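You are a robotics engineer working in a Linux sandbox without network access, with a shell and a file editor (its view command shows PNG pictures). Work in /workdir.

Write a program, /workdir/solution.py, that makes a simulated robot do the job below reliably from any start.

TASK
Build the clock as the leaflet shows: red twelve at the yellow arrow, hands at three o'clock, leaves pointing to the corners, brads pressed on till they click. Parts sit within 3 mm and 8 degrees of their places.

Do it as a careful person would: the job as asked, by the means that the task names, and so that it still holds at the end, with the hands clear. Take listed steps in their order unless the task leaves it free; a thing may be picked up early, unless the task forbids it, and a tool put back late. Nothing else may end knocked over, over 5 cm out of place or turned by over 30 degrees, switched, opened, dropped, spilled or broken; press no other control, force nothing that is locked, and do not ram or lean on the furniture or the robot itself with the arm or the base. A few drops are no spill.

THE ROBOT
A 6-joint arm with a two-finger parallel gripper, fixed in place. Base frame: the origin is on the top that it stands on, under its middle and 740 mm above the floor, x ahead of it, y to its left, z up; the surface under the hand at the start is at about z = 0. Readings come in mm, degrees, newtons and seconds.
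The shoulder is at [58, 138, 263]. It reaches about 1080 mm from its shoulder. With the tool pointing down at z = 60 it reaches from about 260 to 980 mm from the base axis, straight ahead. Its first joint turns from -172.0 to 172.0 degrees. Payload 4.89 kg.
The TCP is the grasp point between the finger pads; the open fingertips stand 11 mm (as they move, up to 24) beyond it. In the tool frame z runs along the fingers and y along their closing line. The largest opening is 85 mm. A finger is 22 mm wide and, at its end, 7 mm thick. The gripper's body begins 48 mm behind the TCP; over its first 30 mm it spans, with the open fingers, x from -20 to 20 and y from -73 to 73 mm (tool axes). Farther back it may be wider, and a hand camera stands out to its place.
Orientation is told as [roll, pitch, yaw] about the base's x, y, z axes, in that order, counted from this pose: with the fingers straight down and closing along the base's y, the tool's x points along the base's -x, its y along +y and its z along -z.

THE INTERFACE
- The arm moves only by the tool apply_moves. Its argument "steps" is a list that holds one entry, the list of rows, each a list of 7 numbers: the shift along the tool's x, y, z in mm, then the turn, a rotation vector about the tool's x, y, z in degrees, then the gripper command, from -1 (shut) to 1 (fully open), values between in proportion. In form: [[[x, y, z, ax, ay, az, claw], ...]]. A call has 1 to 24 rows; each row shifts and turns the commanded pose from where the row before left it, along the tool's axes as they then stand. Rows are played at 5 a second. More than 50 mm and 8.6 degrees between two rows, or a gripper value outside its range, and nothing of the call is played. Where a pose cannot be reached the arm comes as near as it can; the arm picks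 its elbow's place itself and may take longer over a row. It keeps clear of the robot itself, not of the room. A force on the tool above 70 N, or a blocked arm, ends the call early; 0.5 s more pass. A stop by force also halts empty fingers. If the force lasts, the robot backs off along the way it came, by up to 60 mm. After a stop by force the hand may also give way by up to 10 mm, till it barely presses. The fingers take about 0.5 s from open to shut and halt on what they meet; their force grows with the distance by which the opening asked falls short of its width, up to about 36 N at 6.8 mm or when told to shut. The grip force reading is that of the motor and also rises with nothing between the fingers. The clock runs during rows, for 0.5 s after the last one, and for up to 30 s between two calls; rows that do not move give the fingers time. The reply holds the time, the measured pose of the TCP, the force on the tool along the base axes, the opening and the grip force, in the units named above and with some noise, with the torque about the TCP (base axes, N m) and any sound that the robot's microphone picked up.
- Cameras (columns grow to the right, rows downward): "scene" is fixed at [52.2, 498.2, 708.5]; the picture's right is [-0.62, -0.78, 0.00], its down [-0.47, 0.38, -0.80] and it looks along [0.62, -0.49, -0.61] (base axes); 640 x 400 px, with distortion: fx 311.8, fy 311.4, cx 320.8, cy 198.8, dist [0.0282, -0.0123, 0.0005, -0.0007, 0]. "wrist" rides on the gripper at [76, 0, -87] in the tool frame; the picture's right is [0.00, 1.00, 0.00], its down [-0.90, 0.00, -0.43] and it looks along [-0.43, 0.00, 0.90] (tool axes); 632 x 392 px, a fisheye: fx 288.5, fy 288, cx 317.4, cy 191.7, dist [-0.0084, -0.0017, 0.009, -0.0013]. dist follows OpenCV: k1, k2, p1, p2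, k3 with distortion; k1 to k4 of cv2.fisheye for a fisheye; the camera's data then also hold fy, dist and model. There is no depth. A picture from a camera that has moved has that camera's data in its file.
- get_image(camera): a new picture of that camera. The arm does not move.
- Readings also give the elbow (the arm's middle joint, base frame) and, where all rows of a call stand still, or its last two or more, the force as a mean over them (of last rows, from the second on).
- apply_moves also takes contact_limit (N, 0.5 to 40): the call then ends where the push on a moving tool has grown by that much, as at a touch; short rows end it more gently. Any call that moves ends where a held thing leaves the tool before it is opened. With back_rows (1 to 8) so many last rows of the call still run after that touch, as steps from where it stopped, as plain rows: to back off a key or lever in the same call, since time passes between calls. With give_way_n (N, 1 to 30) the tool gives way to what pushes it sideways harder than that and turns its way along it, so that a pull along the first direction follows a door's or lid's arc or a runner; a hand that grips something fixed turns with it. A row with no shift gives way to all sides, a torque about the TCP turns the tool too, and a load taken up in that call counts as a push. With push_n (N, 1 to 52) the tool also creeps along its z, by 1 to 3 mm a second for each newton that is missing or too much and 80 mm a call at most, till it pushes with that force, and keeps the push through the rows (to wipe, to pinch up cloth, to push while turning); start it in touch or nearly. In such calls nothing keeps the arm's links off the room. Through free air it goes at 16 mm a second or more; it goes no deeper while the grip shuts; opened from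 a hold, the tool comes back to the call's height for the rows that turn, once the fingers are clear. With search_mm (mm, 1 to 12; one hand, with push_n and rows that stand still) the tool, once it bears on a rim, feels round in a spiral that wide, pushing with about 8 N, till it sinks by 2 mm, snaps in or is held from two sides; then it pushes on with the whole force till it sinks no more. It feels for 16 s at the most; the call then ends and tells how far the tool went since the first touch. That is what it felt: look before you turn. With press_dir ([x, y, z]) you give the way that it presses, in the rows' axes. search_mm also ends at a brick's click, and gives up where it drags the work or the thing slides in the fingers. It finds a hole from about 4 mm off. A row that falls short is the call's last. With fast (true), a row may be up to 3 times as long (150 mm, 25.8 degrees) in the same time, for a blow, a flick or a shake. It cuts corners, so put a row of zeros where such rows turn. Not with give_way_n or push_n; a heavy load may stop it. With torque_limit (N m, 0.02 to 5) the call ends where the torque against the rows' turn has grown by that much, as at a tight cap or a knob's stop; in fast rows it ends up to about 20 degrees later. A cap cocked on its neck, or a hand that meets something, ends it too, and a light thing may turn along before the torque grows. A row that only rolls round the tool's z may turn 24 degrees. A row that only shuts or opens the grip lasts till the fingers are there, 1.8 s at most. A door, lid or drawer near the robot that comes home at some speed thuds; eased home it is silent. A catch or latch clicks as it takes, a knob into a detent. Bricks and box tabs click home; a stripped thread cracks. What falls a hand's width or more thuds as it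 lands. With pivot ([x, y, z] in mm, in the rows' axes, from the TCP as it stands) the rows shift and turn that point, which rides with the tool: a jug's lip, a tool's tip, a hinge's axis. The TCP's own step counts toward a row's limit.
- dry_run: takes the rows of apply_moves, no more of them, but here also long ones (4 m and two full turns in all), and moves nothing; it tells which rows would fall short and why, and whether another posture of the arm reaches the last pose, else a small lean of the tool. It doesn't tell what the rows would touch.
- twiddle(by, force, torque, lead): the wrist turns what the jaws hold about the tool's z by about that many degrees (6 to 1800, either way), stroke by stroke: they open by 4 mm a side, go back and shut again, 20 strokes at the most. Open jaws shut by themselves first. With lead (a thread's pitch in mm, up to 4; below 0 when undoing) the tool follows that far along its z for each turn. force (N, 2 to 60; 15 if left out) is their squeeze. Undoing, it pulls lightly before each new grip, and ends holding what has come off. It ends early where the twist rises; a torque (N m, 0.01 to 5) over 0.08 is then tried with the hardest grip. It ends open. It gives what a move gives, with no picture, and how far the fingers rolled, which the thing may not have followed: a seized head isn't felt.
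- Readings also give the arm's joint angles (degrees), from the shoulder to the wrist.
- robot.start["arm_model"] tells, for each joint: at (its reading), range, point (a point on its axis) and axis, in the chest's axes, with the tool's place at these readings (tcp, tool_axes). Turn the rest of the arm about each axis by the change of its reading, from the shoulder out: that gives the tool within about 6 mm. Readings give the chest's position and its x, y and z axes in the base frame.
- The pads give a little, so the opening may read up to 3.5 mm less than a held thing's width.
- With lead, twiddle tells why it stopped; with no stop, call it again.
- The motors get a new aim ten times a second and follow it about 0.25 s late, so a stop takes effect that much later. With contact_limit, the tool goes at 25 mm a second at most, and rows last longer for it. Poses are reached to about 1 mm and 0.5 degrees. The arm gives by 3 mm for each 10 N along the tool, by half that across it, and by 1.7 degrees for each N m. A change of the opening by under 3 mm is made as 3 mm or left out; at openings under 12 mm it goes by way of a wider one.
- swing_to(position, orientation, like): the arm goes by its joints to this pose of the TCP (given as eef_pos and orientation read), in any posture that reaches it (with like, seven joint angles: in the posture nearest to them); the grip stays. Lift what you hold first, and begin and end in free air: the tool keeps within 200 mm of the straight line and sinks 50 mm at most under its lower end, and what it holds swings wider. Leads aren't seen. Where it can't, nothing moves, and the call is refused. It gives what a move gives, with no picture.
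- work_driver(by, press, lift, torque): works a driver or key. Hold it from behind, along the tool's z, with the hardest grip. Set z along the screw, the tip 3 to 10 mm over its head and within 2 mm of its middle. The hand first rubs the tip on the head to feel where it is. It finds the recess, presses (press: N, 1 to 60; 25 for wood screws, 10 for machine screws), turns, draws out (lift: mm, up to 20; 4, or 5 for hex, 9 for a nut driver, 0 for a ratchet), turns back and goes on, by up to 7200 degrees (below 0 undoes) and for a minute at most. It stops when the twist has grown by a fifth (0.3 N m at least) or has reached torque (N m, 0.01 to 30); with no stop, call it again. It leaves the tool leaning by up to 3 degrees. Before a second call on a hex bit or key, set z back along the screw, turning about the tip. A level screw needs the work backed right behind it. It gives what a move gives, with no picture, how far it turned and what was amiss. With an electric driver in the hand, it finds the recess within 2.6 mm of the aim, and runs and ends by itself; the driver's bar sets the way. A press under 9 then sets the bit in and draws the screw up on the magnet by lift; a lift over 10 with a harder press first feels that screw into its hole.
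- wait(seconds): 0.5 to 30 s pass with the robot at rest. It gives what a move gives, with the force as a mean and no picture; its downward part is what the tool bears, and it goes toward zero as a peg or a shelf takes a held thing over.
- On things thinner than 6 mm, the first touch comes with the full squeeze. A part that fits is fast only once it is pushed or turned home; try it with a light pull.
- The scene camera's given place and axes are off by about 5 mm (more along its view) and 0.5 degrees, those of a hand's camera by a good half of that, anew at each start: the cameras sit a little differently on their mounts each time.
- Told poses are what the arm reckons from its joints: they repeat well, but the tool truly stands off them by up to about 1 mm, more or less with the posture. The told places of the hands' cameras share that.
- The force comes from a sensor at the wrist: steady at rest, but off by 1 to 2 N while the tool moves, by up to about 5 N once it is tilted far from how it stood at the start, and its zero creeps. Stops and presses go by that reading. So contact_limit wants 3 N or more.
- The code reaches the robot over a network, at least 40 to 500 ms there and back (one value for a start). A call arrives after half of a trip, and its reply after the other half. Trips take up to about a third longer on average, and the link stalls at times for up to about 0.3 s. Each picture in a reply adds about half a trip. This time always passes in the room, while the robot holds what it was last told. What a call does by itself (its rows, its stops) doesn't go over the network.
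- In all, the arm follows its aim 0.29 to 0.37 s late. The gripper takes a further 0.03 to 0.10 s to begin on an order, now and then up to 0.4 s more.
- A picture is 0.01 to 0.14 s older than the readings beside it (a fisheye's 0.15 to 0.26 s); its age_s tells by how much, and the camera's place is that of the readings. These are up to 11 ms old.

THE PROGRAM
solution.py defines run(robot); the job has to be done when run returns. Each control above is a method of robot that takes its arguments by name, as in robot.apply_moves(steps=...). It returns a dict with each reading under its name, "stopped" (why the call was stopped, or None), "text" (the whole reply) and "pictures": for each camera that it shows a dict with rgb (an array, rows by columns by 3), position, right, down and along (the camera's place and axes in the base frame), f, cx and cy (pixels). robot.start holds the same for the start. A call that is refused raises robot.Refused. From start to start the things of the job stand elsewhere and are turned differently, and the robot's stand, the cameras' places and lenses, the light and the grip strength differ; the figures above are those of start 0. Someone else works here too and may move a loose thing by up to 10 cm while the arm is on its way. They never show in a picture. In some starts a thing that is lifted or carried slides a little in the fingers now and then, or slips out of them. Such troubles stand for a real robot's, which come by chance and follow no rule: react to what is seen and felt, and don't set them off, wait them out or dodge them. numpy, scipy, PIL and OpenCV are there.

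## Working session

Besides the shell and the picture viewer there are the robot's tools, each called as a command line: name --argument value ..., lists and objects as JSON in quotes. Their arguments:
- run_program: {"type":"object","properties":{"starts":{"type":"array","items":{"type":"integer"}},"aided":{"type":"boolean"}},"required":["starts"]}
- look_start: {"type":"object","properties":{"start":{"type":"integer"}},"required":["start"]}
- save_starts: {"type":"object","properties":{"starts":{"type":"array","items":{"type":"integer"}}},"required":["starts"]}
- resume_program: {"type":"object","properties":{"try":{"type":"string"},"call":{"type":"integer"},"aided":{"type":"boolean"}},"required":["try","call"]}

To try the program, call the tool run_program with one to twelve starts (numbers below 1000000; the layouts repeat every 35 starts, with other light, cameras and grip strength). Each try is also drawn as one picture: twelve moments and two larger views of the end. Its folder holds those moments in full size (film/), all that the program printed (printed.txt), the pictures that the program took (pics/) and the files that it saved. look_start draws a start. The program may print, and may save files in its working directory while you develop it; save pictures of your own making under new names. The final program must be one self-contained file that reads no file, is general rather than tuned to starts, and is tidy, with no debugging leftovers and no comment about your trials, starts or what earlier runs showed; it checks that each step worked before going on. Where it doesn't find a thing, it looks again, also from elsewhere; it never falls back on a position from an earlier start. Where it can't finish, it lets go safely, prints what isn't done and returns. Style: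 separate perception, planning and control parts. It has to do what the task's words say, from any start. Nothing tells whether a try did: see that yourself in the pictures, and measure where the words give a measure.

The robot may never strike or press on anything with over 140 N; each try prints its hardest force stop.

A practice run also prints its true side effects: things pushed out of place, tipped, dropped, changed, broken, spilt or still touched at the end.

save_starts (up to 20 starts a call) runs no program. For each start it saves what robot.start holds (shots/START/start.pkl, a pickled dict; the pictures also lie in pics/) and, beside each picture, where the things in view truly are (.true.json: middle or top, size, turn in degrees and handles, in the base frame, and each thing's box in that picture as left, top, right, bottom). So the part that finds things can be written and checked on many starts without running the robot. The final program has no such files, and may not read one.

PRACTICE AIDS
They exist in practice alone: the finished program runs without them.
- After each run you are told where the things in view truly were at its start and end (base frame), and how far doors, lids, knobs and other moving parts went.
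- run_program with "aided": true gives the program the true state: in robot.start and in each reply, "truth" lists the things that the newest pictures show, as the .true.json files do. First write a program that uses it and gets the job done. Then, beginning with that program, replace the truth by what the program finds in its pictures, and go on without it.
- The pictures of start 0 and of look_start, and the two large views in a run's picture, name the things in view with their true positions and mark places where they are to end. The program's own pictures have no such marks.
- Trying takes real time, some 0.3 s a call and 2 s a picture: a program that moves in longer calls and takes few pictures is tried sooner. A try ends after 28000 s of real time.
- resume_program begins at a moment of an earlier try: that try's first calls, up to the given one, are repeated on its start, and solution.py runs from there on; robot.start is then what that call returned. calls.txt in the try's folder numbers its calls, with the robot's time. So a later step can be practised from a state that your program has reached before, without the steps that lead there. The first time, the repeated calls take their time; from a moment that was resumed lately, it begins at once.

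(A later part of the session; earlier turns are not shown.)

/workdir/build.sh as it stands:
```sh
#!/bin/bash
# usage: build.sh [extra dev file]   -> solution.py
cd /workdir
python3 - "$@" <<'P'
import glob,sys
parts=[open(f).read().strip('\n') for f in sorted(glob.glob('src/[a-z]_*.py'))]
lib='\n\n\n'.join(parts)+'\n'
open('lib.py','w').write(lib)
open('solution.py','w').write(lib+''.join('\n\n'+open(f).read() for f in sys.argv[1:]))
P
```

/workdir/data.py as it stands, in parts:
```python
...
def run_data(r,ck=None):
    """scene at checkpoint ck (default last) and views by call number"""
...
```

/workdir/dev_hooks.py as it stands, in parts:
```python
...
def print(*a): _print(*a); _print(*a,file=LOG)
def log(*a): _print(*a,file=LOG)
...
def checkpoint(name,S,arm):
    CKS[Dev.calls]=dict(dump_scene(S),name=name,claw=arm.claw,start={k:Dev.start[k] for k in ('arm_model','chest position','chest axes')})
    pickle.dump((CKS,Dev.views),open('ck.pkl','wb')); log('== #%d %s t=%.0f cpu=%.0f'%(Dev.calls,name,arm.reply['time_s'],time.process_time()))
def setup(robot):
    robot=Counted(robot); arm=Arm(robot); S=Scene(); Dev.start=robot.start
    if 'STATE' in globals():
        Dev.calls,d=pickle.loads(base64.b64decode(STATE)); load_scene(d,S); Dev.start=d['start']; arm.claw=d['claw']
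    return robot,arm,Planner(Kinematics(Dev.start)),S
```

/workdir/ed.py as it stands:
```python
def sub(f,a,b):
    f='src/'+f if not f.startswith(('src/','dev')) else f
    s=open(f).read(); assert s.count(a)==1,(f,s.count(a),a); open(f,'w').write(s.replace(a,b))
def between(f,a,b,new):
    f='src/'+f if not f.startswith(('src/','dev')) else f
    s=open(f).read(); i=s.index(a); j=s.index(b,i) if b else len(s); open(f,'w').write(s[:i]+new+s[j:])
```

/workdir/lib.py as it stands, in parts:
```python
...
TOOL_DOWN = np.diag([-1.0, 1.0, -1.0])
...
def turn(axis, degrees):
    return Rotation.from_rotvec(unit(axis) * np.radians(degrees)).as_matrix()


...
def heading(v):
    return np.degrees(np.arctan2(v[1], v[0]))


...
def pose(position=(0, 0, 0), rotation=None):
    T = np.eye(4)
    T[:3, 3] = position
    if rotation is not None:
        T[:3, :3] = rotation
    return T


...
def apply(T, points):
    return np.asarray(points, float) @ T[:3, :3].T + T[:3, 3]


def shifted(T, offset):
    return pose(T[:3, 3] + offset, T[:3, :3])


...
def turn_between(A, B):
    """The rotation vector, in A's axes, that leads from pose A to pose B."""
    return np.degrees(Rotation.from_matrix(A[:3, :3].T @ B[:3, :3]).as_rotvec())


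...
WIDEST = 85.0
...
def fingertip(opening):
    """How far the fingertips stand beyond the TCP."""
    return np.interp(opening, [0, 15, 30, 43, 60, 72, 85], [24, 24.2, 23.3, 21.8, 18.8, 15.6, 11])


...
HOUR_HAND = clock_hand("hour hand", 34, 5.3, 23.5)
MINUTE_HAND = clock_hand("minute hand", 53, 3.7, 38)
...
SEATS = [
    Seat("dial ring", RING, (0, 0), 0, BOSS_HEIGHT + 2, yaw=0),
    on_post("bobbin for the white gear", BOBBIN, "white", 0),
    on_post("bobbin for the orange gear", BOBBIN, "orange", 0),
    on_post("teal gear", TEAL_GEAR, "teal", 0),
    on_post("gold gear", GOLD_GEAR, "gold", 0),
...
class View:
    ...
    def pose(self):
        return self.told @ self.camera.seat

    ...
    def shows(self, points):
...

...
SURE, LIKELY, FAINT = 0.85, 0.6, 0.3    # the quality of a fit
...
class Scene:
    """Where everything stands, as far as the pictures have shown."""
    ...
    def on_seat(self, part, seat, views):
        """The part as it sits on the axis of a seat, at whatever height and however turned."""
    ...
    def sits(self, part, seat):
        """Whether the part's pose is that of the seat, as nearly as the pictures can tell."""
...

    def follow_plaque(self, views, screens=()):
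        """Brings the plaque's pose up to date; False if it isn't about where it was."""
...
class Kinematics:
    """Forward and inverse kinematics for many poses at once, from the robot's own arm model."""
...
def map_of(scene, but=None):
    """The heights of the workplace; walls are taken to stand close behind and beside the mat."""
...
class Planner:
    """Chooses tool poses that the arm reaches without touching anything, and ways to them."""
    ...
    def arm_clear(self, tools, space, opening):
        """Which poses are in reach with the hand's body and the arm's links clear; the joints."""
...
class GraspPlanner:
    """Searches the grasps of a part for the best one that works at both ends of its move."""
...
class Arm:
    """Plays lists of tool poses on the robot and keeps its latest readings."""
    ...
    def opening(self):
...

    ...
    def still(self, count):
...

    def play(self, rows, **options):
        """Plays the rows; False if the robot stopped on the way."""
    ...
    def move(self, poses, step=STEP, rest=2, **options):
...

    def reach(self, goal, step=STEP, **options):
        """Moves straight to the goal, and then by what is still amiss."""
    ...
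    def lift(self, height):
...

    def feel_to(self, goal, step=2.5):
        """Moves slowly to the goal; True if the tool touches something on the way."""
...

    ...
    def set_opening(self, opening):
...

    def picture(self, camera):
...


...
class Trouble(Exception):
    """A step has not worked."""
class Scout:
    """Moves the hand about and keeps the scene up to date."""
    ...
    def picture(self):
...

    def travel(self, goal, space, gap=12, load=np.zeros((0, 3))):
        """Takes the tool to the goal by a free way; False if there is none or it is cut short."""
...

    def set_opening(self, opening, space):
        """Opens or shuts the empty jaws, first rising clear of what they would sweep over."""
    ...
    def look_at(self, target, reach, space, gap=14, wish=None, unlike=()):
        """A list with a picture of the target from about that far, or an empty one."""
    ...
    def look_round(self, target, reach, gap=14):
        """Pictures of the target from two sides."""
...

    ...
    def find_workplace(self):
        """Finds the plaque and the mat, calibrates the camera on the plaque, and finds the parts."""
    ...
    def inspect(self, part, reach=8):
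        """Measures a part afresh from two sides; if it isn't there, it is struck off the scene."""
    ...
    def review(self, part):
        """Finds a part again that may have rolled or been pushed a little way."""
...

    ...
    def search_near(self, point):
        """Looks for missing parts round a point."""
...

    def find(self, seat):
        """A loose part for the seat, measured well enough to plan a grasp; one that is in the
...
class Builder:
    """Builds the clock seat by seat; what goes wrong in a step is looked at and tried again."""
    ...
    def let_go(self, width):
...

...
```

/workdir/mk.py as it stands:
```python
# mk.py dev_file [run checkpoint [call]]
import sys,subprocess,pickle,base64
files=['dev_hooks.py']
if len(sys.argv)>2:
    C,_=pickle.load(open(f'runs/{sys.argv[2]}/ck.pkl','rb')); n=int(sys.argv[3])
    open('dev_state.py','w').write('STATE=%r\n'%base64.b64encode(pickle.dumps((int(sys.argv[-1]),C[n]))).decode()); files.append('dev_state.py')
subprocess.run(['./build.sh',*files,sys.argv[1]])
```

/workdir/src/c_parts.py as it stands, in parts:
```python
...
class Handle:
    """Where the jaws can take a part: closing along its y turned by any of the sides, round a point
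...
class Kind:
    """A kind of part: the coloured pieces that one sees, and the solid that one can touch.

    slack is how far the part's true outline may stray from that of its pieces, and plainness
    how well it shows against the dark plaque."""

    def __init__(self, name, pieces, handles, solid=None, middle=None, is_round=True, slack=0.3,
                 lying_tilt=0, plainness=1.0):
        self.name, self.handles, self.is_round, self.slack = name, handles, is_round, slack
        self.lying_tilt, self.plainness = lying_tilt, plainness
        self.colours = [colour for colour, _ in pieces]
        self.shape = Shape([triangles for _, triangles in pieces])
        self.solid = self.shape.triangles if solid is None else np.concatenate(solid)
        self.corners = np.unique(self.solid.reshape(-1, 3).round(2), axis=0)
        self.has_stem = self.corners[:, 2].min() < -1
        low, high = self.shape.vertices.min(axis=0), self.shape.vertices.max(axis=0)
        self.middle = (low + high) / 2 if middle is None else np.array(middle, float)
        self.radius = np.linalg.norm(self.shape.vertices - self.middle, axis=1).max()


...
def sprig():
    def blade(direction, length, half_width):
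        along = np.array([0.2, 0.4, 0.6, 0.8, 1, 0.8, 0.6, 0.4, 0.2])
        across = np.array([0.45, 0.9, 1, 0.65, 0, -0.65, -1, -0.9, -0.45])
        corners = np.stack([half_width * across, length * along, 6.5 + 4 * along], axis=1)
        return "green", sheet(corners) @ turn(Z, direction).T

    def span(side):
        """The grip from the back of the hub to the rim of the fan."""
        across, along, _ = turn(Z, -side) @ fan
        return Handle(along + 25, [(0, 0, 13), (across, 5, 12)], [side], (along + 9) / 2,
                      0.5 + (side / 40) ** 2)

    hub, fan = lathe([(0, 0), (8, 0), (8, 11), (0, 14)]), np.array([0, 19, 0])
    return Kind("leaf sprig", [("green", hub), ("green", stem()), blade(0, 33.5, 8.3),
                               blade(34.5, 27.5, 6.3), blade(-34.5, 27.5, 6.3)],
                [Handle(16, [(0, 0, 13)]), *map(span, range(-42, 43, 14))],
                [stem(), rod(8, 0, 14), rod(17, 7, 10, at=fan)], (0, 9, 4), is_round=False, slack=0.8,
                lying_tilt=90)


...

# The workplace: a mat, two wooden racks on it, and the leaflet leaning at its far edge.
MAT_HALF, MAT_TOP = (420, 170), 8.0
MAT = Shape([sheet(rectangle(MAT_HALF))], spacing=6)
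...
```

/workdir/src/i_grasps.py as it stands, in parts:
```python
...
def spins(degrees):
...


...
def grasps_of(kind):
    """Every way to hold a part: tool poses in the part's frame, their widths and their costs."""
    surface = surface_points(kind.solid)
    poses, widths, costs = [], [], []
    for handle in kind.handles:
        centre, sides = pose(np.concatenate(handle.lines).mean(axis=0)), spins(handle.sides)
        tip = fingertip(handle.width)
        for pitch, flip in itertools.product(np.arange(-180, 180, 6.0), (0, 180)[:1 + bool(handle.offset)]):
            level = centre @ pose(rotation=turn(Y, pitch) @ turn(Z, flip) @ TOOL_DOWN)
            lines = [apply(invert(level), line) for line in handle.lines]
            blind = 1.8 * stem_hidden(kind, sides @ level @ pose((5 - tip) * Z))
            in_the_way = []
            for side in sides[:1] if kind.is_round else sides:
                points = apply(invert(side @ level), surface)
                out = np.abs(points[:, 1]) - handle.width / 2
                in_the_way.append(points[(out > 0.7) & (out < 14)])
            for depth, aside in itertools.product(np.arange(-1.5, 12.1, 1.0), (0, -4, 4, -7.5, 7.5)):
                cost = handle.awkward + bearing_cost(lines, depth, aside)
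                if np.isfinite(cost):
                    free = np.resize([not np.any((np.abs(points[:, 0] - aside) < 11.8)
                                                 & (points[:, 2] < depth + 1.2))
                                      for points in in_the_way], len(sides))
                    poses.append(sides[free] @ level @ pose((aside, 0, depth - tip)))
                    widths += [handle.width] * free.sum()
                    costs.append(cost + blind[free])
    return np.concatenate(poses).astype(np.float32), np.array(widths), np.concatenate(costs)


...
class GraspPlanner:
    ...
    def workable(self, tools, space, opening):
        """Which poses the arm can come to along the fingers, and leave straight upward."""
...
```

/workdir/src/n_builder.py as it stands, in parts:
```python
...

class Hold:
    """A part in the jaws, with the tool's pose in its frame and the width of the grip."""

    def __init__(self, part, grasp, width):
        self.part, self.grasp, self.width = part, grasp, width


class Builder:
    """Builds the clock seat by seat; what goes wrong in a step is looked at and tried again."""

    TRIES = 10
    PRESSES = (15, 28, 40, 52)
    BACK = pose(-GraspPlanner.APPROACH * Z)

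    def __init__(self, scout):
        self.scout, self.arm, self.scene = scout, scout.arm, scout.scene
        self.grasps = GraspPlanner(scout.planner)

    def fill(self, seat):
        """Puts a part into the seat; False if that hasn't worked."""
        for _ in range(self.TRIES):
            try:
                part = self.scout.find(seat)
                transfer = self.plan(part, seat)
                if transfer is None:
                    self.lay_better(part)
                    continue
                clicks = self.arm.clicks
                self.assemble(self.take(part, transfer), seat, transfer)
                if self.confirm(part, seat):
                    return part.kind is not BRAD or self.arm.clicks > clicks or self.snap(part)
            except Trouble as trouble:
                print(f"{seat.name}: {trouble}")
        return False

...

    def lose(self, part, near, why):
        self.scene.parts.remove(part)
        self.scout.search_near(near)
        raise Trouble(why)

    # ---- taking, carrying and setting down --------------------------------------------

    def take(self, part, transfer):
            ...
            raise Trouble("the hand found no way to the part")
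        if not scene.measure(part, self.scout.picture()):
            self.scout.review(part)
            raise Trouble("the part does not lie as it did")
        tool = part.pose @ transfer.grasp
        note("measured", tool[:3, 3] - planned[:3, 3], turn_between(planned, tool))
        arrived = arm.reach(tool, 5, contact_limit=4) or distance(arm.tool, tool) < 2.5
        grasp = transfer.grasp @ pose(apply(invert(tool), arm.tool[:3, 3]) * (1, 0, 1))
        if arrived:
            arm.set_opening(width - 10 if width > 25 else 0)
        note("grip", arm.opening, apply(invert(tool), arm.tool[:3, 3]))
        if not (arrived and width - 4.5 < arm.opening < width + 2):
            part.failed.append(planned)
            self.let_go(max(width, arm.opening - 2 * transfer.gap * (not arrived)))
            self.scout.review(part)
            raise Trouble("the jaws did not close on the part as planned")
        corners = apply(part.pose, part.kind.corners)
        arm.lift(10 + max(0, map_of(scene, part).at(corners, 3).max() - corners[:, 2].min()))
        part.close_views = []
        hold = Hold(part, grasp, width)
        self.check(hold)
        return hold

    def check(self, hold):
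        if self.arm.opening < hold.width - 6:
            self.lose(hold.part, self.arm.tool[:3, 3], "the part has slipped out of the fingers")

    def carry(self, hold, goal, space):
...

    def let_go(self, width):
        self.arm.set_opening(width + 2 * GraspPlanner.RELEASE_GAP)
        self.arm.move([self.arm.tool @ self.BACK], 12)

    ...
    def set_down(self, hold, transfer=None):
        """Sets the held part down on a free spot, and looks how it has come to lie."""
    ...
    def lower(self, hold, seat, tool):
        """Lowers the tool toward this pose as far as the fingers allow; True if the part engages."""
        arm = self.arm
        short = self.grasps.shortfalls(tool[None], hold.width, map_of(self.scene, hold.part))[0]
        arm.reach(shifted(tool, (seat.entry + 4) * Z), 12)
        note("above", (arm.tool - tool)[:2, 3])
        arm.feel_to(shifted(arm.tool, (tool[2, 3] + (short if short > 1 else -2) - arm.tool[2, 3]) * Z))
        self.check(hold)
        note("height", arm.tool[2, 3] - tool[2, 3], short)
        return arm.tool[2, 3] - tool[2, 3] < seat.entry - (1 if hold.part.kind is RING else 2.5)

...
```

```bash
cd /workdir && cut -c1-200 runs/021_start2/log.txt | sed -n '/== .*dial ring/,/== .*bobbin for the white/p;/== .*hour hand/,/== .*brad of the teal/p;/== .*blue flower/,$p' | head -150
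```

```text
== #55 dial ring t=130 cpu=0
    55 take [ 282.44 -120.38    8.14] 0.0 w 20 5.5 tilt 0.0 0.09 tip [ 50.23 -13.46   3.5 ] short 4.36
    58 measure -0.07 [-0.24  1.05  0.07] 0.0
dial ring: the part does not lie as it did
    69 take [245.83 -80.1    7.78] 0.0 w 20 5.5 tilt 24.0 24.0 tip [-52.    -7.05   6.59] short 0.0
    72 measure 1.12 [0.11 0.2  0.28] 0.0
    72 measured [0.83 0.09 0.22] [-0.33 -0.    0.74]
    75 grip 18.5 [ 0.49 -0.43 -0.84]
    78 set down [ 304.44 -126.73    8.24] 0.27
    85 take [ 303.66 -127.85    7.85] 0.0 w 20 5.5 tilt 0.0 0.09 tip [50.23 13.46  3.5 ] short 4.35
    88 measure 0.99 [-0.01  0.07  0.05] 0.0
    88 measured [-0.19  0.25  0.15] [0.   0.   0.14]
    90 grip 18.8 [ 0.06 -0.11 -0.3 ]
    93 plaque 0.83 [0.21 0.21 0.35]
    95 plaque 0.83 [-0.17 -0.    0.09]
    95 in hand 0.57 0.5 [ 0.61 -0.23  0.  ] [ 0. -0.  0.]
    97 above [0.29 0.04]
    98 height 4.55 4.45
    101 plaque 0.82 [0.32 0.19 0.06]
    101 on seat 0.52 0.43 [ 0.16 -0.69 -0.03] [ 0.35  0.24 -0.02]
== #102 bobbin for the white gear t=239 cpu=9
== #215 hour hand t=456 cpu=23
    215 take [554.49 208.14   7.24] 0.0 w 14 5.5 tilt 0.0 0.09 tip [0. 0. 2.] short 0.0
    218 measure 1.47 [ 0.63  1.46 -2.25] 0.91
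    218 measured [-0.29 -0.02  0.76] [0.   0.   0.83]
    220 grip 13.2 [-0.04 -0.09  0.09]
    224 plaque 0.75 [ 0.36 -0.01  0.17]
    226 plaque 0.72 [0.21 0.08 0.05]
    226 in hand 0.27 0.35 [-0.6  -0.05  0.  ] [ 0.   -0.   10.53]
    227 above [-0.06  0.  ]
    228 height -0.11 0.0
    231 plaque 0.71 [-0.26 -0.43  0.07]
    231 on seat 0.33 0.25 [ 0.21 -0.2  -0.43] [ 0.06 -0.06  0.8 ]
== #232 minute hand t=492 cpu=25
    232 take [614.46 268.22   6.81] 0.0 w 14 5.5 tilt 0.0 0.09 tip [0. 0. 3.] short 0.0
    236 measure 1.55 [ 1.13  1.53 -2.08] 0.32
    236 measured [ 0.15 -0.05  1.19] [-0.   -0.    0.29]
    239 grip 12.8 [ 0.01  0.47 -0.41]
    242 plaque 0.81 [0.15 0.32 0.19]
    244 plaque 0.81 [-0.13  0.05 -0.19]
    244 in hand 0.26 0.34 [ 0.57 -0.07 -0.  ] [ 0.   -0.    7.89]
    245 above [ 0.08 -0.36]
    246 height -0.37 0.0
    249 plaque 0.84 [ 0.13 -0.28 -0.23]
    249 on seat 0.29 0.26 [-0.05 -0.34  0.09] [-0.06 -0.06  1.08]
== #250 brad of the teal gear t=530 cpu=27
== #367 blue flower t=741 cpu=36
    367 take [ 433.98 -166.44   25.92] 0.0 w 35 5.5 tilt 18.0 17.92 tip [ 1.74 -1.    5.82] short 0.0
    370 measure 1.35 [0.18 0.6  0.26] 0.0
    370 measured [0.23 0.42 0.08] [-0.36 -0.   -1.1 ]
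    372 grip 34.0 [0.48 0.42 0.51]
    375 plaque 0.83 [-0.12  0.19 -0.59]
    377 plaque 0.84 [ 0.36 -0.28  0.26]
    377 in hand 0.49 0.59 [-0.38 -0.19  0.03] [-0.12 -0.58 -0.  ]
    378 above [0.05 0.05]
    379 height 11.82 0.0
    382 plaque 0.84 [-0.07 -0.05 -0.13]
    382 in hand 0.49 0.57 [ 0.21  0.21 -0.01] [-0.04  0.18  0.  ]
    384 above [-0.3  -0.48]
    385 height 1.52 1.21
    388 plaque 0.82 [ 0.12 -0.08 -0.12]
    388 on seat 0.58 0.59 [-0.31 -0.16  0.56] [ -0.1    0.03 119.97]
== #389 upper red flower t=778 cpu=39
    389 take [ 384.4  -215.83   26.76] 0.0 w 35 5.5 tilt 18.0 17.92 tip [ 2.01 -1.16  4.87] short 0.0
    392 measure 1.35 [-0.19  0.84 -0.2 ] 0.0
    392 measured [ 0.45  0.66 -0.76] [ 0.57 -0.    1.76]
    396 grip 34.0 [ 0.67  0.03 -0.35]
    399 plaque 0.83 [ 0.06 -0.02  0.04]
    401 plaque 0.82 [0.16 0.32 0.56]
    401 in hand 0.54 0.64 [-0.35 -0.01  0.04] [ 0.36 -0.7   0.  ]
    402 above [-0.11 -0.01]
    403 height -0.57 0.0
    406 plaque 0.84 [-0.35  0.05 -0.17]
    406 on seat 0.6 0.6 [-0.04  0.03  0.48] [ -0.1    0.01 105.11]
== #407 yellow flower t=810 cpu=42
    407 take [ 322.48 -376.94   14.95] 0.0 w 35 5.5 tilt 18.0 17.92 tip [ 1.16 -2.01  4.87] short 0.0
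    410 measure 1.19 [ 1.01 -1.08 -2.25] 0.0
    410 measured [ 0.39 -0.21 -1.35] [-0.14 -0.   -0.45]
    413 grip 35.2 [-0.61 -0.59 -0.35]
    417 plaque 0.72 [-0.16 -0.1  -0.04]
    419 plaque 0.68 [-0.19  0.11  0.02]
    419 in hand 0.52 0.58 [0.4  1.18 0.06] [ 2.22 -0.85 -0.  ]
    421 above [-0.48 -0.05]
    422 height -0.1 0.0
    425 plaque 0.69 [-0.03 -0.11  0.24]
    425 on seat 0.62 0.59 [ 0.03 -0.12 -0.19] [  0.    -0.1  -89.98]
== #426 lower red flower t=848 cpu=44
    426 take [ 353.26 -309.11   22.58] 0.0 w 35 5.5 tilt 18.0 17.91 tip [ 1.64 -1.64  4.87] short 0.0
    429 measure 1.19 [-0.25  0.4  -0.27] 0.0
    429 measured [ 0.41 -0.13 -0.98] [0.36 0.   1.11]
    432 grip 35.2 [ 0.41 -0.62 -0.68]
    436 plaque 0.77 [ 0.27 -0.05 -0.59]
    438 plaque 0.82 [-0.48  0.17  0.07]
    438 in hand 0.63 0.69 [-1.39  0.16  0.09] [ 1.64 -1.47 -0.  ]
    439 above [-0.04 -0.05]
    440 height 4.35 1.42
    443 plaque 0.79 [ 0.12  0.16 -0.09]
    443 on seat 0.55 0.6 [ 0.38  0.16 -0.03] [ -0.03  -0.08 -45.  ]
== #444 upper leaves t=886 cpu=47
    450 take [ 232.66 -233.71   26.08] 0.0 w 44.0 5.5 tilt 0.0 0.09 tip [ 0.  14.   2.7] short 0.0
    453 measure 1.39 [-0.02  0.03 -0.02] 0.14
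    453 measured [-0.26  0.08 -0.08] [0.  0.  1.1]
    456 grip 37.2 [-0.82  0.47 -0.08]
upper leaves: the jaws did not close on the part as planned
    467 take [ 182.78 -185.08   25.82] 0.0 w 39.12 5.5 tilt 18.0 17.93 tip [-3.85 12.09  4.82] short 0.0
    471 measure 1.29 [ 0.2   0.21 -0.32] 0.96
    471 measured [0.97 0.58 0.18] [-0.63  0.   -1.93]
    475 grip 31.2 [-0.53 -0.33  0.15]
upper leaves: the jaws did not close on the part as planned
    483 take [ 232.29 -234.06   25.76] 0.0 w 41.78 5.5 tilt 0.0 0.09 tip [ 3.29 12.85  2.7 ] short 0.0
    486 measure 1.38 [-0.02 -0.07  0.12] 0.21
    486 measured [-0.11 -0.13  0.24] [ 0.   -0.    0.59]
    488 grip 33.2 [-0.05 -0.48 -0.46]
upper leaves: the jaws did not close on the part as planned
    495 take [ 182.33 -186.52   25.7 ] 0.0 w 39.12 5.5 tilt 18.0 17.93 tip [-3.85 12.09  4.82] short 0.0
    498 measure 1.3 [-0.22 -0.08  0.17] 0.18
    498 measured [-0.68 -0.23  0.3 ] [-0.07  0.    0.22]
    500 grip 30.8 [ 0.28 -0.22  0.18]
upper leaves: the jaws did not close on the part as planned
    507 take [ 180.51 -189.58   25.37] 0.0 w 16.0 5.5 tilt 60.0 30.0 tip [ 0.    5.05 12.25] short 0.0
    510 measure 1.3 [-0.01  0.    0.03] 0.02
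    510 measured [0.34 0.38 0.63] [ 0.2   0.   -0.11]
    514 grip 12.0 [-0.08  0.36  0.09]
    517 set down [560.24 255.4   42.97] 90.0
    533 take [579.27 287.97  15.97] 90.27 w 41.78 5.5 tilt 42.27 47.92 tip [ 5.59 11.62  4.86] short 4.38
    536 measure 1.15 [0.03 0.09 0.05] 1.65
    536 measured [0.28 0.09 0.32] [-0.74 -0.53 -1.38]
    538 grip 33.2 [-0.11 -0.42 -0.46]
upper leaves: the jaws did not close on the part as planned
    545 take [576.8  284.28  15.96] 88.66 w 41.78 5.5 tilt 40.68 47.92 tip [ 5.59 11.62  4.86] short 4.38
    548 measure 1.21 [-0.05 -0.06  0.23] 0.65
    548 measured [-0.   -0.14  0.32] [-0.16  0.47  0.42]
    550 grip 32.5 [-0.26 -0.11 -0.27]
upper leaves: the jaws did not close on the part as planned
    557 take [ 228.76 -236.88   25.52] 0.0 w 41.78 5.5 tilt 0.0 0.09 tip [-3.29 12.85  2.7 ] short 0.0
    560 measure 1.34 [ 0.01 -0.31  0.19] 0.03
    560 measured [ 0.29 -0.86  0.48] [ 0.   -0.   -1.29]
    563 grip 33.2 [-0.43  0.2  -0.16]
upper leaves: the jaws did not close on the part as planned
    571 take [573.87 276.4   16.09] 92.08 w 41.78 5.5 tilt 62.08 29.92 tip [ 2.22 13.42  1.3 ] short 5.25
    576 measure 1.22 [-0.02 -0.15  0.53] 5.04
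    576 measured [ 0.8  -0.78  1.89] [ 0.6  -4.99  0.39]
    580 grip 32.8 [-0.25 -0.3  -0.66]
upper leaves: the jaws did not close on the part as planned
    587 take [ 227.99 -240.85   25.88] 0.0 w 43.44 5.5 tilt 18.0 17.91 tip [-1.01 13.89  4.82] short 0.0
    591 measure 1.39 [-0.01 -0.06 -0.15] 0.06
    591 measured [ 0.23 -0.37  0.12] [-0.02 -0.   -0.05]
    595 grip 34.0 [ 0.3  -0.73 -0.33]
upper leaves: the jaws did not close on the part as planned
FAILED upper leaves
```

```bash
cd /workdir && cat > t.py <<'E'
from data import *
import lib
lib.note=lambda *a:None
S,V=run_data('021_start2',444)
hh=[p for p in S.parts if p.kind is HOUR_HAND][0]; mh=[p for p in S.parts if p.kind is MINUTE_HAND][0]
ims=[]
for n in [n for n in V.numbers if 226<n<445]:
    v=V[n]
    if v.shows(apply(hh.pose,(0,25,2)))[0] and np.linalg.norm(v.eye-hh.middle)<190:
        p=S.on_seat(hh,hh.seat,[v]); q=S.on_seat(mh,mh.seat,[v])
        print(n,round(p.quality,2),turn_between(S.plaque@hh.seat.pose,p.pose)[2].round(1),round(q.quality,2),turn_between(S.plaque@mh.seat.pose,q.pose)[2].round(1))
E
OMP_NUM_THREADS=1 python3 t.py; grep -n "== \|press" runs/021_start2/log.txt | sed -n '9,28p' | cut -c1-120
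cat > dev_x.py <<'E'
def run(robot):
    robot,arm,P,S=setup(robot); scout=Scout(arm,P,S); B=Builder(scout)
    part=scout.find(SEATS[-2]); space=map_of(S)
    for width,y,x in ((44,14,0),(16,0,7.5)):
        grasp=pose((0,y,2.7),turn(Z,90*(width<20))@TOOL_DOWN)@pose((x,0,-fingertip(width)))
        if width<20 and apply(grasp,(0,0,0))[1]>0: grasp=grasp@pose((-2*x,0,0))
        tool=part.pose@grasp
        if not P.arm_clear(tool[None],map_of(S,part),50)[0][0]: tool=tool@pose(rotation=turn(Z,180))
        scout.set_opening(width+11,space); print(scout.travel(tool@B.BACK,space)); arm.reach(tool,5)
        for o in np.arange(width+3,max(width-16,-1),-3):
            arm.set_opening(o); print(o,arm.opening,arm.reply['finger_force'],arm.reply['force']); scout.picture()
        arm.lift(30); print('lifted',arm.opening); scout.picture(); arm.lift(-30); B.let_go(width); scout.inspect(part); print(part.pose[:3,3],heading(part.pose[:3,0]))
    checkpoint('x',S,arm)
E
python3 mk.py dev_x.py 021_start2 444
```

```text
231 0.53 0.7 0.25 -3.2
242 0.49 0.7 0.28 5.7
244 0.5 0.2 0.37 1.6
249 0.48 4.0 0.64 0.8
262 0.61 4.1 0.63 1.6
267 0.54 4.2 0.57 1.8
276 0.19 5.5 0.48 2.4
303 1.3 5.4 1.07 1.4
305 1.35 5.1 1.11 1.4
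310 1.3 5.5 1.12 1.3
315 0.14 2.5 0.27 3.7
330 0.77 4.6 0.79 1.7
332 0.78 4.6 0.77 1.9
337 0.79 4.6 0.78 1.6
352 0.57 4.5 0.6 1.1
354 0.52 4.5 0.51 1.0
361 0.51 4.4 0.5 0.9
375 0.58 4.1 0.58 1.2
377 0.58 3.9 0.52 0.6
382 0.58 4.0 0.48 0.5
388 0.5 4.0 0.52 0.6
399 0.54 3.8 0.44 0.7
401 0.71 5.2 0.5 1.4
406 0.71 4.7 0.49 0.7
436 0.73 5.9 0.76 0.4
438 0.79 5.7 0.76 -0.1
443 0.69 5.4 0.8 0.2
109:== #232 minute hand t=492 cpu=25
121:== #250 brad of the teal gear t=530 cpu=27
134:    271 press 15 -0.76
135:== #273 brad of the gold gear t=569 cpu=29
147:    292 press 15 0.22
149:    293 press 28 -0.78
150:== #295 brad of the white gear t=611 cpu=30
164:    320 press 15 -0.95
165:== #322 brad of the orange gear t=658 cpu=33
178:    341 press 15 -1.24
179:== #343 brad of the hands t=698 cpu=35
192:    365 press 15 -1.84
193:== #367 blue flower t=741 cpu=36
209:== #389 upper red flower t=778 cpu=39
221:== #407 yellow flower t=810 cpu=42
233:== #426 lower red flower t=848 cpu=44
245:== #444 upper leaves t=886 cpu=47
297:== #603 end t=1313 cpu=112
```

resume_program --try "021_start2" --call 444

```text
start 2: the program ran to its end; ended at 1005 s after 61 calls; force stops 0; side effects: none; picture: runs/022_start2/film.png
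truly, at the start (base frame, mm): clock plaque middle [442.0, 53.0, 35.0], turned -135.0 degrees; cream dial ring middle [283.0, -120.0, 12.0], turned -95.0 degrees; short hour hand middle [565.0, 218.0, 13.0], turned -45.0 degrees; long minute hand middle [632.0, 285.0, 12.0], turned -45.0 degrees; gold gear middle [682.0, 95.0, 14.0], turned -135.0 degrees; teal gear middle [619.0, 159.0, 14.0], turned -135.0 degrees; orange gear middle [801.0, 92.0, 10.0], turned 66.0 degrees; wooden bobbin middle [725.0, 176.0, 15.0], turned -49.0 degrees; white gear middle [822.0, 240.0, 14.0], turned -67.0 degrees; wooden bobbin middle [740.0, 231.0, 15.0], turned 14.0 degrees; red cast flower middle [385.0, -216.0, 28.0], turned -135.0 degrees; yellow cast flower middle [323.0, -377.0, 16.0], turned 35.0 degrees; red cast flower middle [354.0, -309.0, 24.0], turned 159.0 degrees; blue cast flower middle [435.0, -166.0, 28.0], turned -135.0 degrees; green leaf sprig middle [173.0, -193.0, 26.0], turned 135.0 degrees; green leaf sprig middle [223.0, -243.0, 26.0], turned 135.0 degrees
truly, at the end (base frame, mm): clock plaque middle [442.0, 53.0, 35.0], turned -135.0 degrees; cream dial ring middle [443.0, 52.0, 32.0], turned -135.0 degrees; short hour hand middle [434.0, 42.0, 42.0], turned 140.0 degrees; long minute hand middle [459.0, 37.0, 51.0], turned -134.0 degrees; gold gear middle [547.0, 85.0, 34.0], turned -123.0 degrees; teal gear middle [468.0, 161.0, 34.0], turned -130.0 degrees; orange gear middle [503.0, 118.0, 47.0], turned 164.0 degrees; white gear middle [530.0, 43.0, 47.0], turned -85.0 degrees; red cast flower middle [392.0, -36.0, 30.0], turned -164.0 degrees; yellow cast flower middle [354.0, 2.0, 30.0], turned 165.0 degrees; red cast flower middle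 [353.0, 58.0, 30.0], turned -20.0 degrees; blue cast flower middle [447.0, -38.0, 30.0], turned -150.0 degrees; green leaf sprig middle [173.0, -194.0, 26.0], turned 134.0 degrees; green leaf sprig middle [222.0, -243.0, 26.0], turned 135.0 degrees; silver brad middle [530.0, 43.0, 60.0], turned 92.0 degrees; silver brad middle [502.0, 117.0, 60.0], turned -87.0 degrees
True
47 46.8 0.1 [0.4, -0.7, -0.4]
44 44.0 0.1 [0.1, -0.6, -0.3]
41 41.5 1.7 [0.2, -0.9, 0.4]
38 39.2 2.9 [0.2, -0.6, 1.3]
35 37.5 4.2 [0.4, -0.6, -0.5]
32 36.0 7.4 [0.2, -0.9, -0.2]
29 34.8 12.0 [-0.2, -0.4, -1.0]
lifted 34.8
[ 231.83 -233.97   25.72] 133.48886347452515
True
19 19.2 0.0 [-0.1, -0.4, -0.5]
16 16.0 0.1 [0.2, -0.3, -0.4]
13 14.5 2.8 [-0.1, -0.1, 0.1]
10 13.5 5.4 [0.2, 0.4, 2.4]
7 12.8 10.3 [0.1, -0.3, -0.4]
4 12.0 21.0 [0.3, -0.2, 0.7]
1 12.0 21.1 [0.0, -0.3, -0.8]
lifted 12.0
[ 232.03 -234.01   25.46] 134.04126445694598
```

```bash
cd /workdir
python3 - <<'E'
from ed import *
sub('c_parts.py','''    slack is how far the part's true outline may stray from that of its pieces, and plainness
    how well it shows against the dark plaque."""
''','''    slack is how far the part's true outline may stray from that of its pieces, plainness how well
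    it shows against the dark plaque, and firmness the share of its width that it keeps in a grip."""
''')
sub('c_parts.py','lying_tilt=0, plainness=1.0):','lying_tilt=0, plainness=1.0, firmness=0.98):')
sub('c_parts.py','self.lying_tilt, self.plainness = lying_tilt, plainness','self.lying_tilt, self.plainness, self.firmness = lying_tilt, plainness, firmness')
sub('c_parts.py','''        """The grip from the back of the hub to the rim of the fan."""
        across, along, _ = turn(Z, -side) @ fan
        return Handle(along + 25, [(0, 0, 13), (across, 5, 12)], [side], (along + 9) / 2,
                      0.5 + (side / 40) ** 2)''','''        """The grip from the back of the hub to the rim of the fan, which gives way the more."""
        across, along, _ = turn(Z, -side) @ fan
        return Handle(along + 28, [(0, 0, 13), (across, 5, 12)], [side], (along + 3) / 2,
                      3 + (side / 40) ** 2)''')
sub('c_parts.py','lying_tilt=90)','lying_tilt=90, firmness=0.73)')
sub('i_grasps.py','tip = fingertip(handle.width)\n','tip = fingertip(kind.firmness * handle.width)\n')
sub('i_grasps.py','(out > 0.7) & (out < 14)','(out > (0.7 if kind.firmness > 0.9 or not handle.offset else 2)) & (out < 14)')
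between('n_builder.py','class Hold:','class Builder:','''class Hold:
    """A part in the jaws: the tool's pose in its frame, its width there and the jaws' opening."""

    def __init__(self, part, grasp, width, opening):
        self.part, self.grasp, self.width, self.opening = part, grasp, width, opening


''')
sub('n_builder.py','''        if arrived:
            arm.set_opening(width - 10 if width > 25 else 0)
''','''        squeezed = part.kind.firmness * width
        if arrived:
            arm.set_opening(squeezed - 8 if squeezed > 22 else 0)
''')
sub('n_builder.py','width - 4.5 < arm.opening < width + 2','abs(arm.opening - squeezed) < 3.6')
sub('n_builder.py','''        corners = apply(part.pose, part.kind.corners)
        arm.lift(''','''        hold, corners = Hold(part, grasp, width, arm.opening), apply(part.pose, part.kind.corners)
        arm.lift(''')
sub('n_builder.py','''        hold = Hold(part, grasp, width)
''','')
sub('n_builder.py','self.arm.opening < hold.width - 6','self.arm.opening < hold.opening - 4.5')
sub('n_builder.py','''        arm.feel_to(shifted(arm.tool, (tool[2, 3] + (short if short > 1 else -2) - arm.tool[2, 3]) * Z))''','''        arm.feel_to(shifted(arm.tool, (tool[2, 3] + max(short, 1.6) - arm.tool[2, 3]) * Z))''')
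sub('n_builder.py','''Lowers the tool toward this pose as far as the fingers allow; True if the part engages.''','''Lowers the tool nearly to this pose, as the fingers allow; True if the part engages.''')
s=open('src/n_builder.py').read()
s+='''
    # ---- the last look -----------------------------------------------------------------

    def audit(self):
        """Looks at the parts that later work may have disturbed; gives those that sit badly."""
        scene, amiss = self.scene, []
        for seats in AUDITS:
            middle = np.mean([(scene.plaque @ seat.pose)[:3, 3] for seat in seats], axis=0)
            views = self.scout.look_round(middle, 165)
            scene.follow_plaque(views)
            for part in [part for part in scene.parts if part.seat in seats]:
                seen = scene.on_seat(part, part.seat, views)
                if seen.quality > LIKELY * part.kind.plainness and scene.sits(seen, part.seat):
                    part.pose = seen.pose
                else:
                    amiss.append(part)
        return amiss

    def turn_hand(self, hand):
        """Takes the blade of a clock hand between the fingertips and swings it to its hour."""
        arm, space = self.arm, map_of(self.scene, hand)
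        home = self.scene.plaque @ hand.seat.pose
        amiss = turn_between(home, hand.pose)[2]
        along = max(26, hand.kind.corners[:, 1].max() - 15)
        for side in (0, 180):
            grasp = pose((0, along, fingertip(8) - 1), turn(Z, 90 + side) @ TOOL_DOWN)
            arc = home @ spins(np.linspace(amiss, 0, 2 + int(abs(amiss) / 6))) @ grasp
            self.scout.set_opening(24, space)
            if self.grasps.workable(arc, space, 24).all() and self.scout.travel(arc[0] @ self.BACK, space):
                if arm.reach(arc[0], 5, contact_limit=4):
                    arm.set_opening(15)
                    arm.move(arc, 4, contact_limit=6)
                    arm.reach(arc[-1])
                    arm.set_opening(4)
                return self.let_go(14)
'''
open('src/n_builder.py','w').write(s)
sub('c_parts.py','''
# The workplace: a mat''','''# The seats that are looked at once more at the end, in groups that lie close together.
AUDITS = [[SEATS[k] for k in group] for group in ((0, 7, 8), (14, 15, 18), (16, 17, 19))]

# The workplace: a mat''')
E
cat > dev_run.py <<'E'
def run(robot):
    robot,arm,P,S=setup(robot); scout=Scout(arm,P,S); B=Builder(scout)
    try:
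        if S.plaque is None: scout.find_workplace()
        for seat in SEATS:
            if any(p.seat is seat for p in S.parts): continue
            arm.play(arm.still(1)); checkpoint(seat.name,S,arm)
            if not B.fill(seat): print('FAILED',seat.name); break
        else:
            arm.play(arm.still(1)); checkpoint('audit',S,arm)
            bad=B.audit(); print('done',[p.seat.name for p in bad])
            for p in bad:
                if p.kind in (HOUR_HAND,MINUTE_HAND):
                    p.pose=S.on_seat(p,p.seat,scout.look_round(p.middle,150)).pose; B.turn_hand(p); print([p.seat.name for p in B.audit()])
    finally:
        arm.play(arm.still(1)); checkpoint('end',S,arm)
    scout.look_at(S.plaque[:3,3],260,map_of(S))
E
python3 mk.py dev_run.py 021_start2 444
```

```text
(no output)
```

resume_program --try "021_start2" --call 444

```text
start 2: the program ran to its end; ended at 1130 s after 99 calls; force stops 0; side effects: none; picture: runs/023_start2/film.png
truly, at the start (base frame, mm): clock plaque middle [442.0, 53.0, 35.0], turned -135.0 degrees; cream dial ring middle [283.0, -120.0, 12.0], turned -95.0 degrees; short hour hand middle [565.0, 218.0, 13.0], turned -45.0 degrees; long minute hand middle [632.0, 285.0, 12.0], turned -45.0 degrees; gold gear middle [682.0, 95.0, 14.0], turned -135.0 degrees; teal gear middle [619.0, 159.0, 14.0], turned -135.0 degrees; orange gear middle [801.0, 92.0, 10.0], turned 66.0 degrees; wooden bobbin middle [725.0, 176.0, 15.0], turned -49.0 degrees; white gear middle [822.0, 240.0, 14.0], turned -67.0 degrees; wooden bobbin middle [740.0, 231.0, 15.0], turned 14.0 degrees; red cast flower middle [385.0, -216.0, 28.0], turned -135.0 degrees; yellow cast flower middle [323.0, -377.0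, 16.0], turned 35.0 degrees; red cast flower middle [354.0, -309.0, 24.0], turned 159.0 degrees; blue cast flower middle [435.0, -166.0, 28.0], turned -135.0 degrees; green leaf sprig middle [173.0, -193.0, 26.0], turned 135.0 degrees; green leaf sprig middle [223.0, -243.0, 26.0], turned 135.0 degrees
truly, at the end (base frame, mm): clock plaque middle [442.0, 53.0, 35.0], turned -135.0 degrees; cream dial ring middle [443.0, 52.0, 32.0], turned -135.0 degrees; short hour hand middle [432.0, 44.0, 42.0], turned 132.0 degrees; long minute hand middle [456.0, 34.0, 51.0], turned -143.0 degrees; gold gear middle [547.0, 85.0, 34.0], turned -123.0 degrees; teal gear middle [468.0, 161.0, 34.0], turned -130.0 degrees; orange gear middle [503.0, 118.0, 47.0], turned 164.0 degrees; wooden bobbin middle [502.0, 117.0, 34.0], turned -51.0 degrees; white gear middle [530.0, 43.0, 47.0], turned -85.0 degrees; wooden bobbin middle [529.0, 43.0, 34.0], turned -3.0 degrees; red cast flower middle [392.0, -36.0, 30.0], turned -164.0 degrees; yellow cast flower middle [354.0, 2.0, 30.0], turned 165.0 degrees; red cast flower middle [353.0, 58.0, 30.0], turned -20.0 degrees; blue cast flower middle [447.0, -38.0, 30.0], turned -150.0 degrees; green leaf sprig middle [300.0, 30.0, 28.0], turned 90.0 degrees; green leaf sprig middle [417.0, -90.0, 28.0], turned 180.0 degrees
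done ['hour hand']
['minute hand']
```

```bash
cd /workdir && python3 - <<'E'
from ed import *
sub('n_builder.py','''    def fill(self, seat):''','''    def vacant(self):
        return [seat for seat in SEATS if all(part.seat is not seat for part in self.scene.parts)]

    def build(self):
        """Fills the seats in order, then puts right whatever the last look finds amiss."""
        for _ in range(5):
            for seat in self.vacant():
                if not self.fill(seat):
                    raise Trouble(f"the {seat.name} could not be put in place")
            amiss = self.audit()
            if not amiss:
                return
            self.put_right(amiss[0])
        raise Trouble(f"the {amiss[0].kind.name} does not sit as it should")

    def withdraw(self):
        """Sets down what the jaws may still hold, and takes the hand up and clear."""
        arm = self.arm
        if self.hold is not None:
            self.set_down(self.hold)
        arm.lift(max(0, 120 - arm.tool[2, 3]))
        arm.set_opening(WIDEST)

    def fill(self, seat):''')
sub('n_builder.py','''        self.grasps = GraspPlanner(scout.planner)
''','''        self.grasps, self.hold = GraspPlanner(scout.planner), None
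''')
sub('n_builder.py','''    def lose(self, part, near, why):
        self.scene.parts.remove(part)
        self.scout.search_near(near)
        raise Trouble(why)

''','')
sub('n_builder.py','''            self.lose(hold.part, self.arm.tool[:3, 3], "the part has slipped out of the fingers")
''','''            self.scene.parts.remove(hold.part)
            self.hold = None
            self.scout.search_near(self.arm.tool[:3, 3])
            raise Trouble("the part has slipped out of the fingers")
''')
sub('n_builder.py','''        arm.lift(10 + max(''','''        self.hold = hold
        arm.lift(10 + max(''')
sub('n_builder.py','''    def let_go(self, width):
''','''    def let_go(self, width):
        self.hold = None
''')
sub('n_builder.py','''    def turn_hand(self, hand):''','''    def put_right(self, part):
        """Turns a clock hand to its hour, or marks a flower or sprig to be seated anew."""
        if part.kind in (HOUR_HAND, MINUTE_HAND):
            part.pose = self.scene.on_seat(part, part.seat, self.scout.look_round(part.middle, 150)).pose
            self.turn_hand(part)
        elif part.kind.has_stem:
            part.seat = None
            self.scout.review(part)

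    def turn_hand(self, hand):''')
open('src/z_run.py','w').write('''def run(robot):
    scout = Scout(Arm(robot), Planner(Kinematics(robot.start)), Scene())
    builder = Builder(scout)
    try:
        scout.find_workplace()
        builder.build()
        print("The clock is built.")
    except (Trouble, robot.Refused) as trouble:
        left = ", ".join(seat.name for seat in builder.vacant()) or "nothing"
        print(f"Not finished: {trouble}. Still to be put in place: {left}.")
    builder.withdraw()
''')
E
cat > dev_run.py <<'E'
_fill,_audit=Builder.fill,Builder.audit
def fill(self,seat):
    self.arm.play(self.arm.still(1)); checkpoint(seat.name,self.scene,self.arm); return _fill(self,seat)
def audit(self):
    self.arm.play(self.arm.still(1)); checkpoint('audit',self.scene,self.arm); r=_audit(self)
    if r: print('audit',[p.seat.name for p in r])
    return r
Builder.fill,Builder.audit=fill,audit
def run(robot):
    robot,arm,P,S=setup(robot); scout=Scout(arm,P,S); B=Builder(scout)
    try:
        if S.plaque is None: scout.find_workplace()
        B.build(); print('BUILT')
    except Trouble as t: print('FAILED',t)
    finally:
        arm.play(arm.still(1)); checkpoint('end',S,arm)
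    B.withdraw()
E
python3 mk.py dev_run.py
```

```text
(no output)
```

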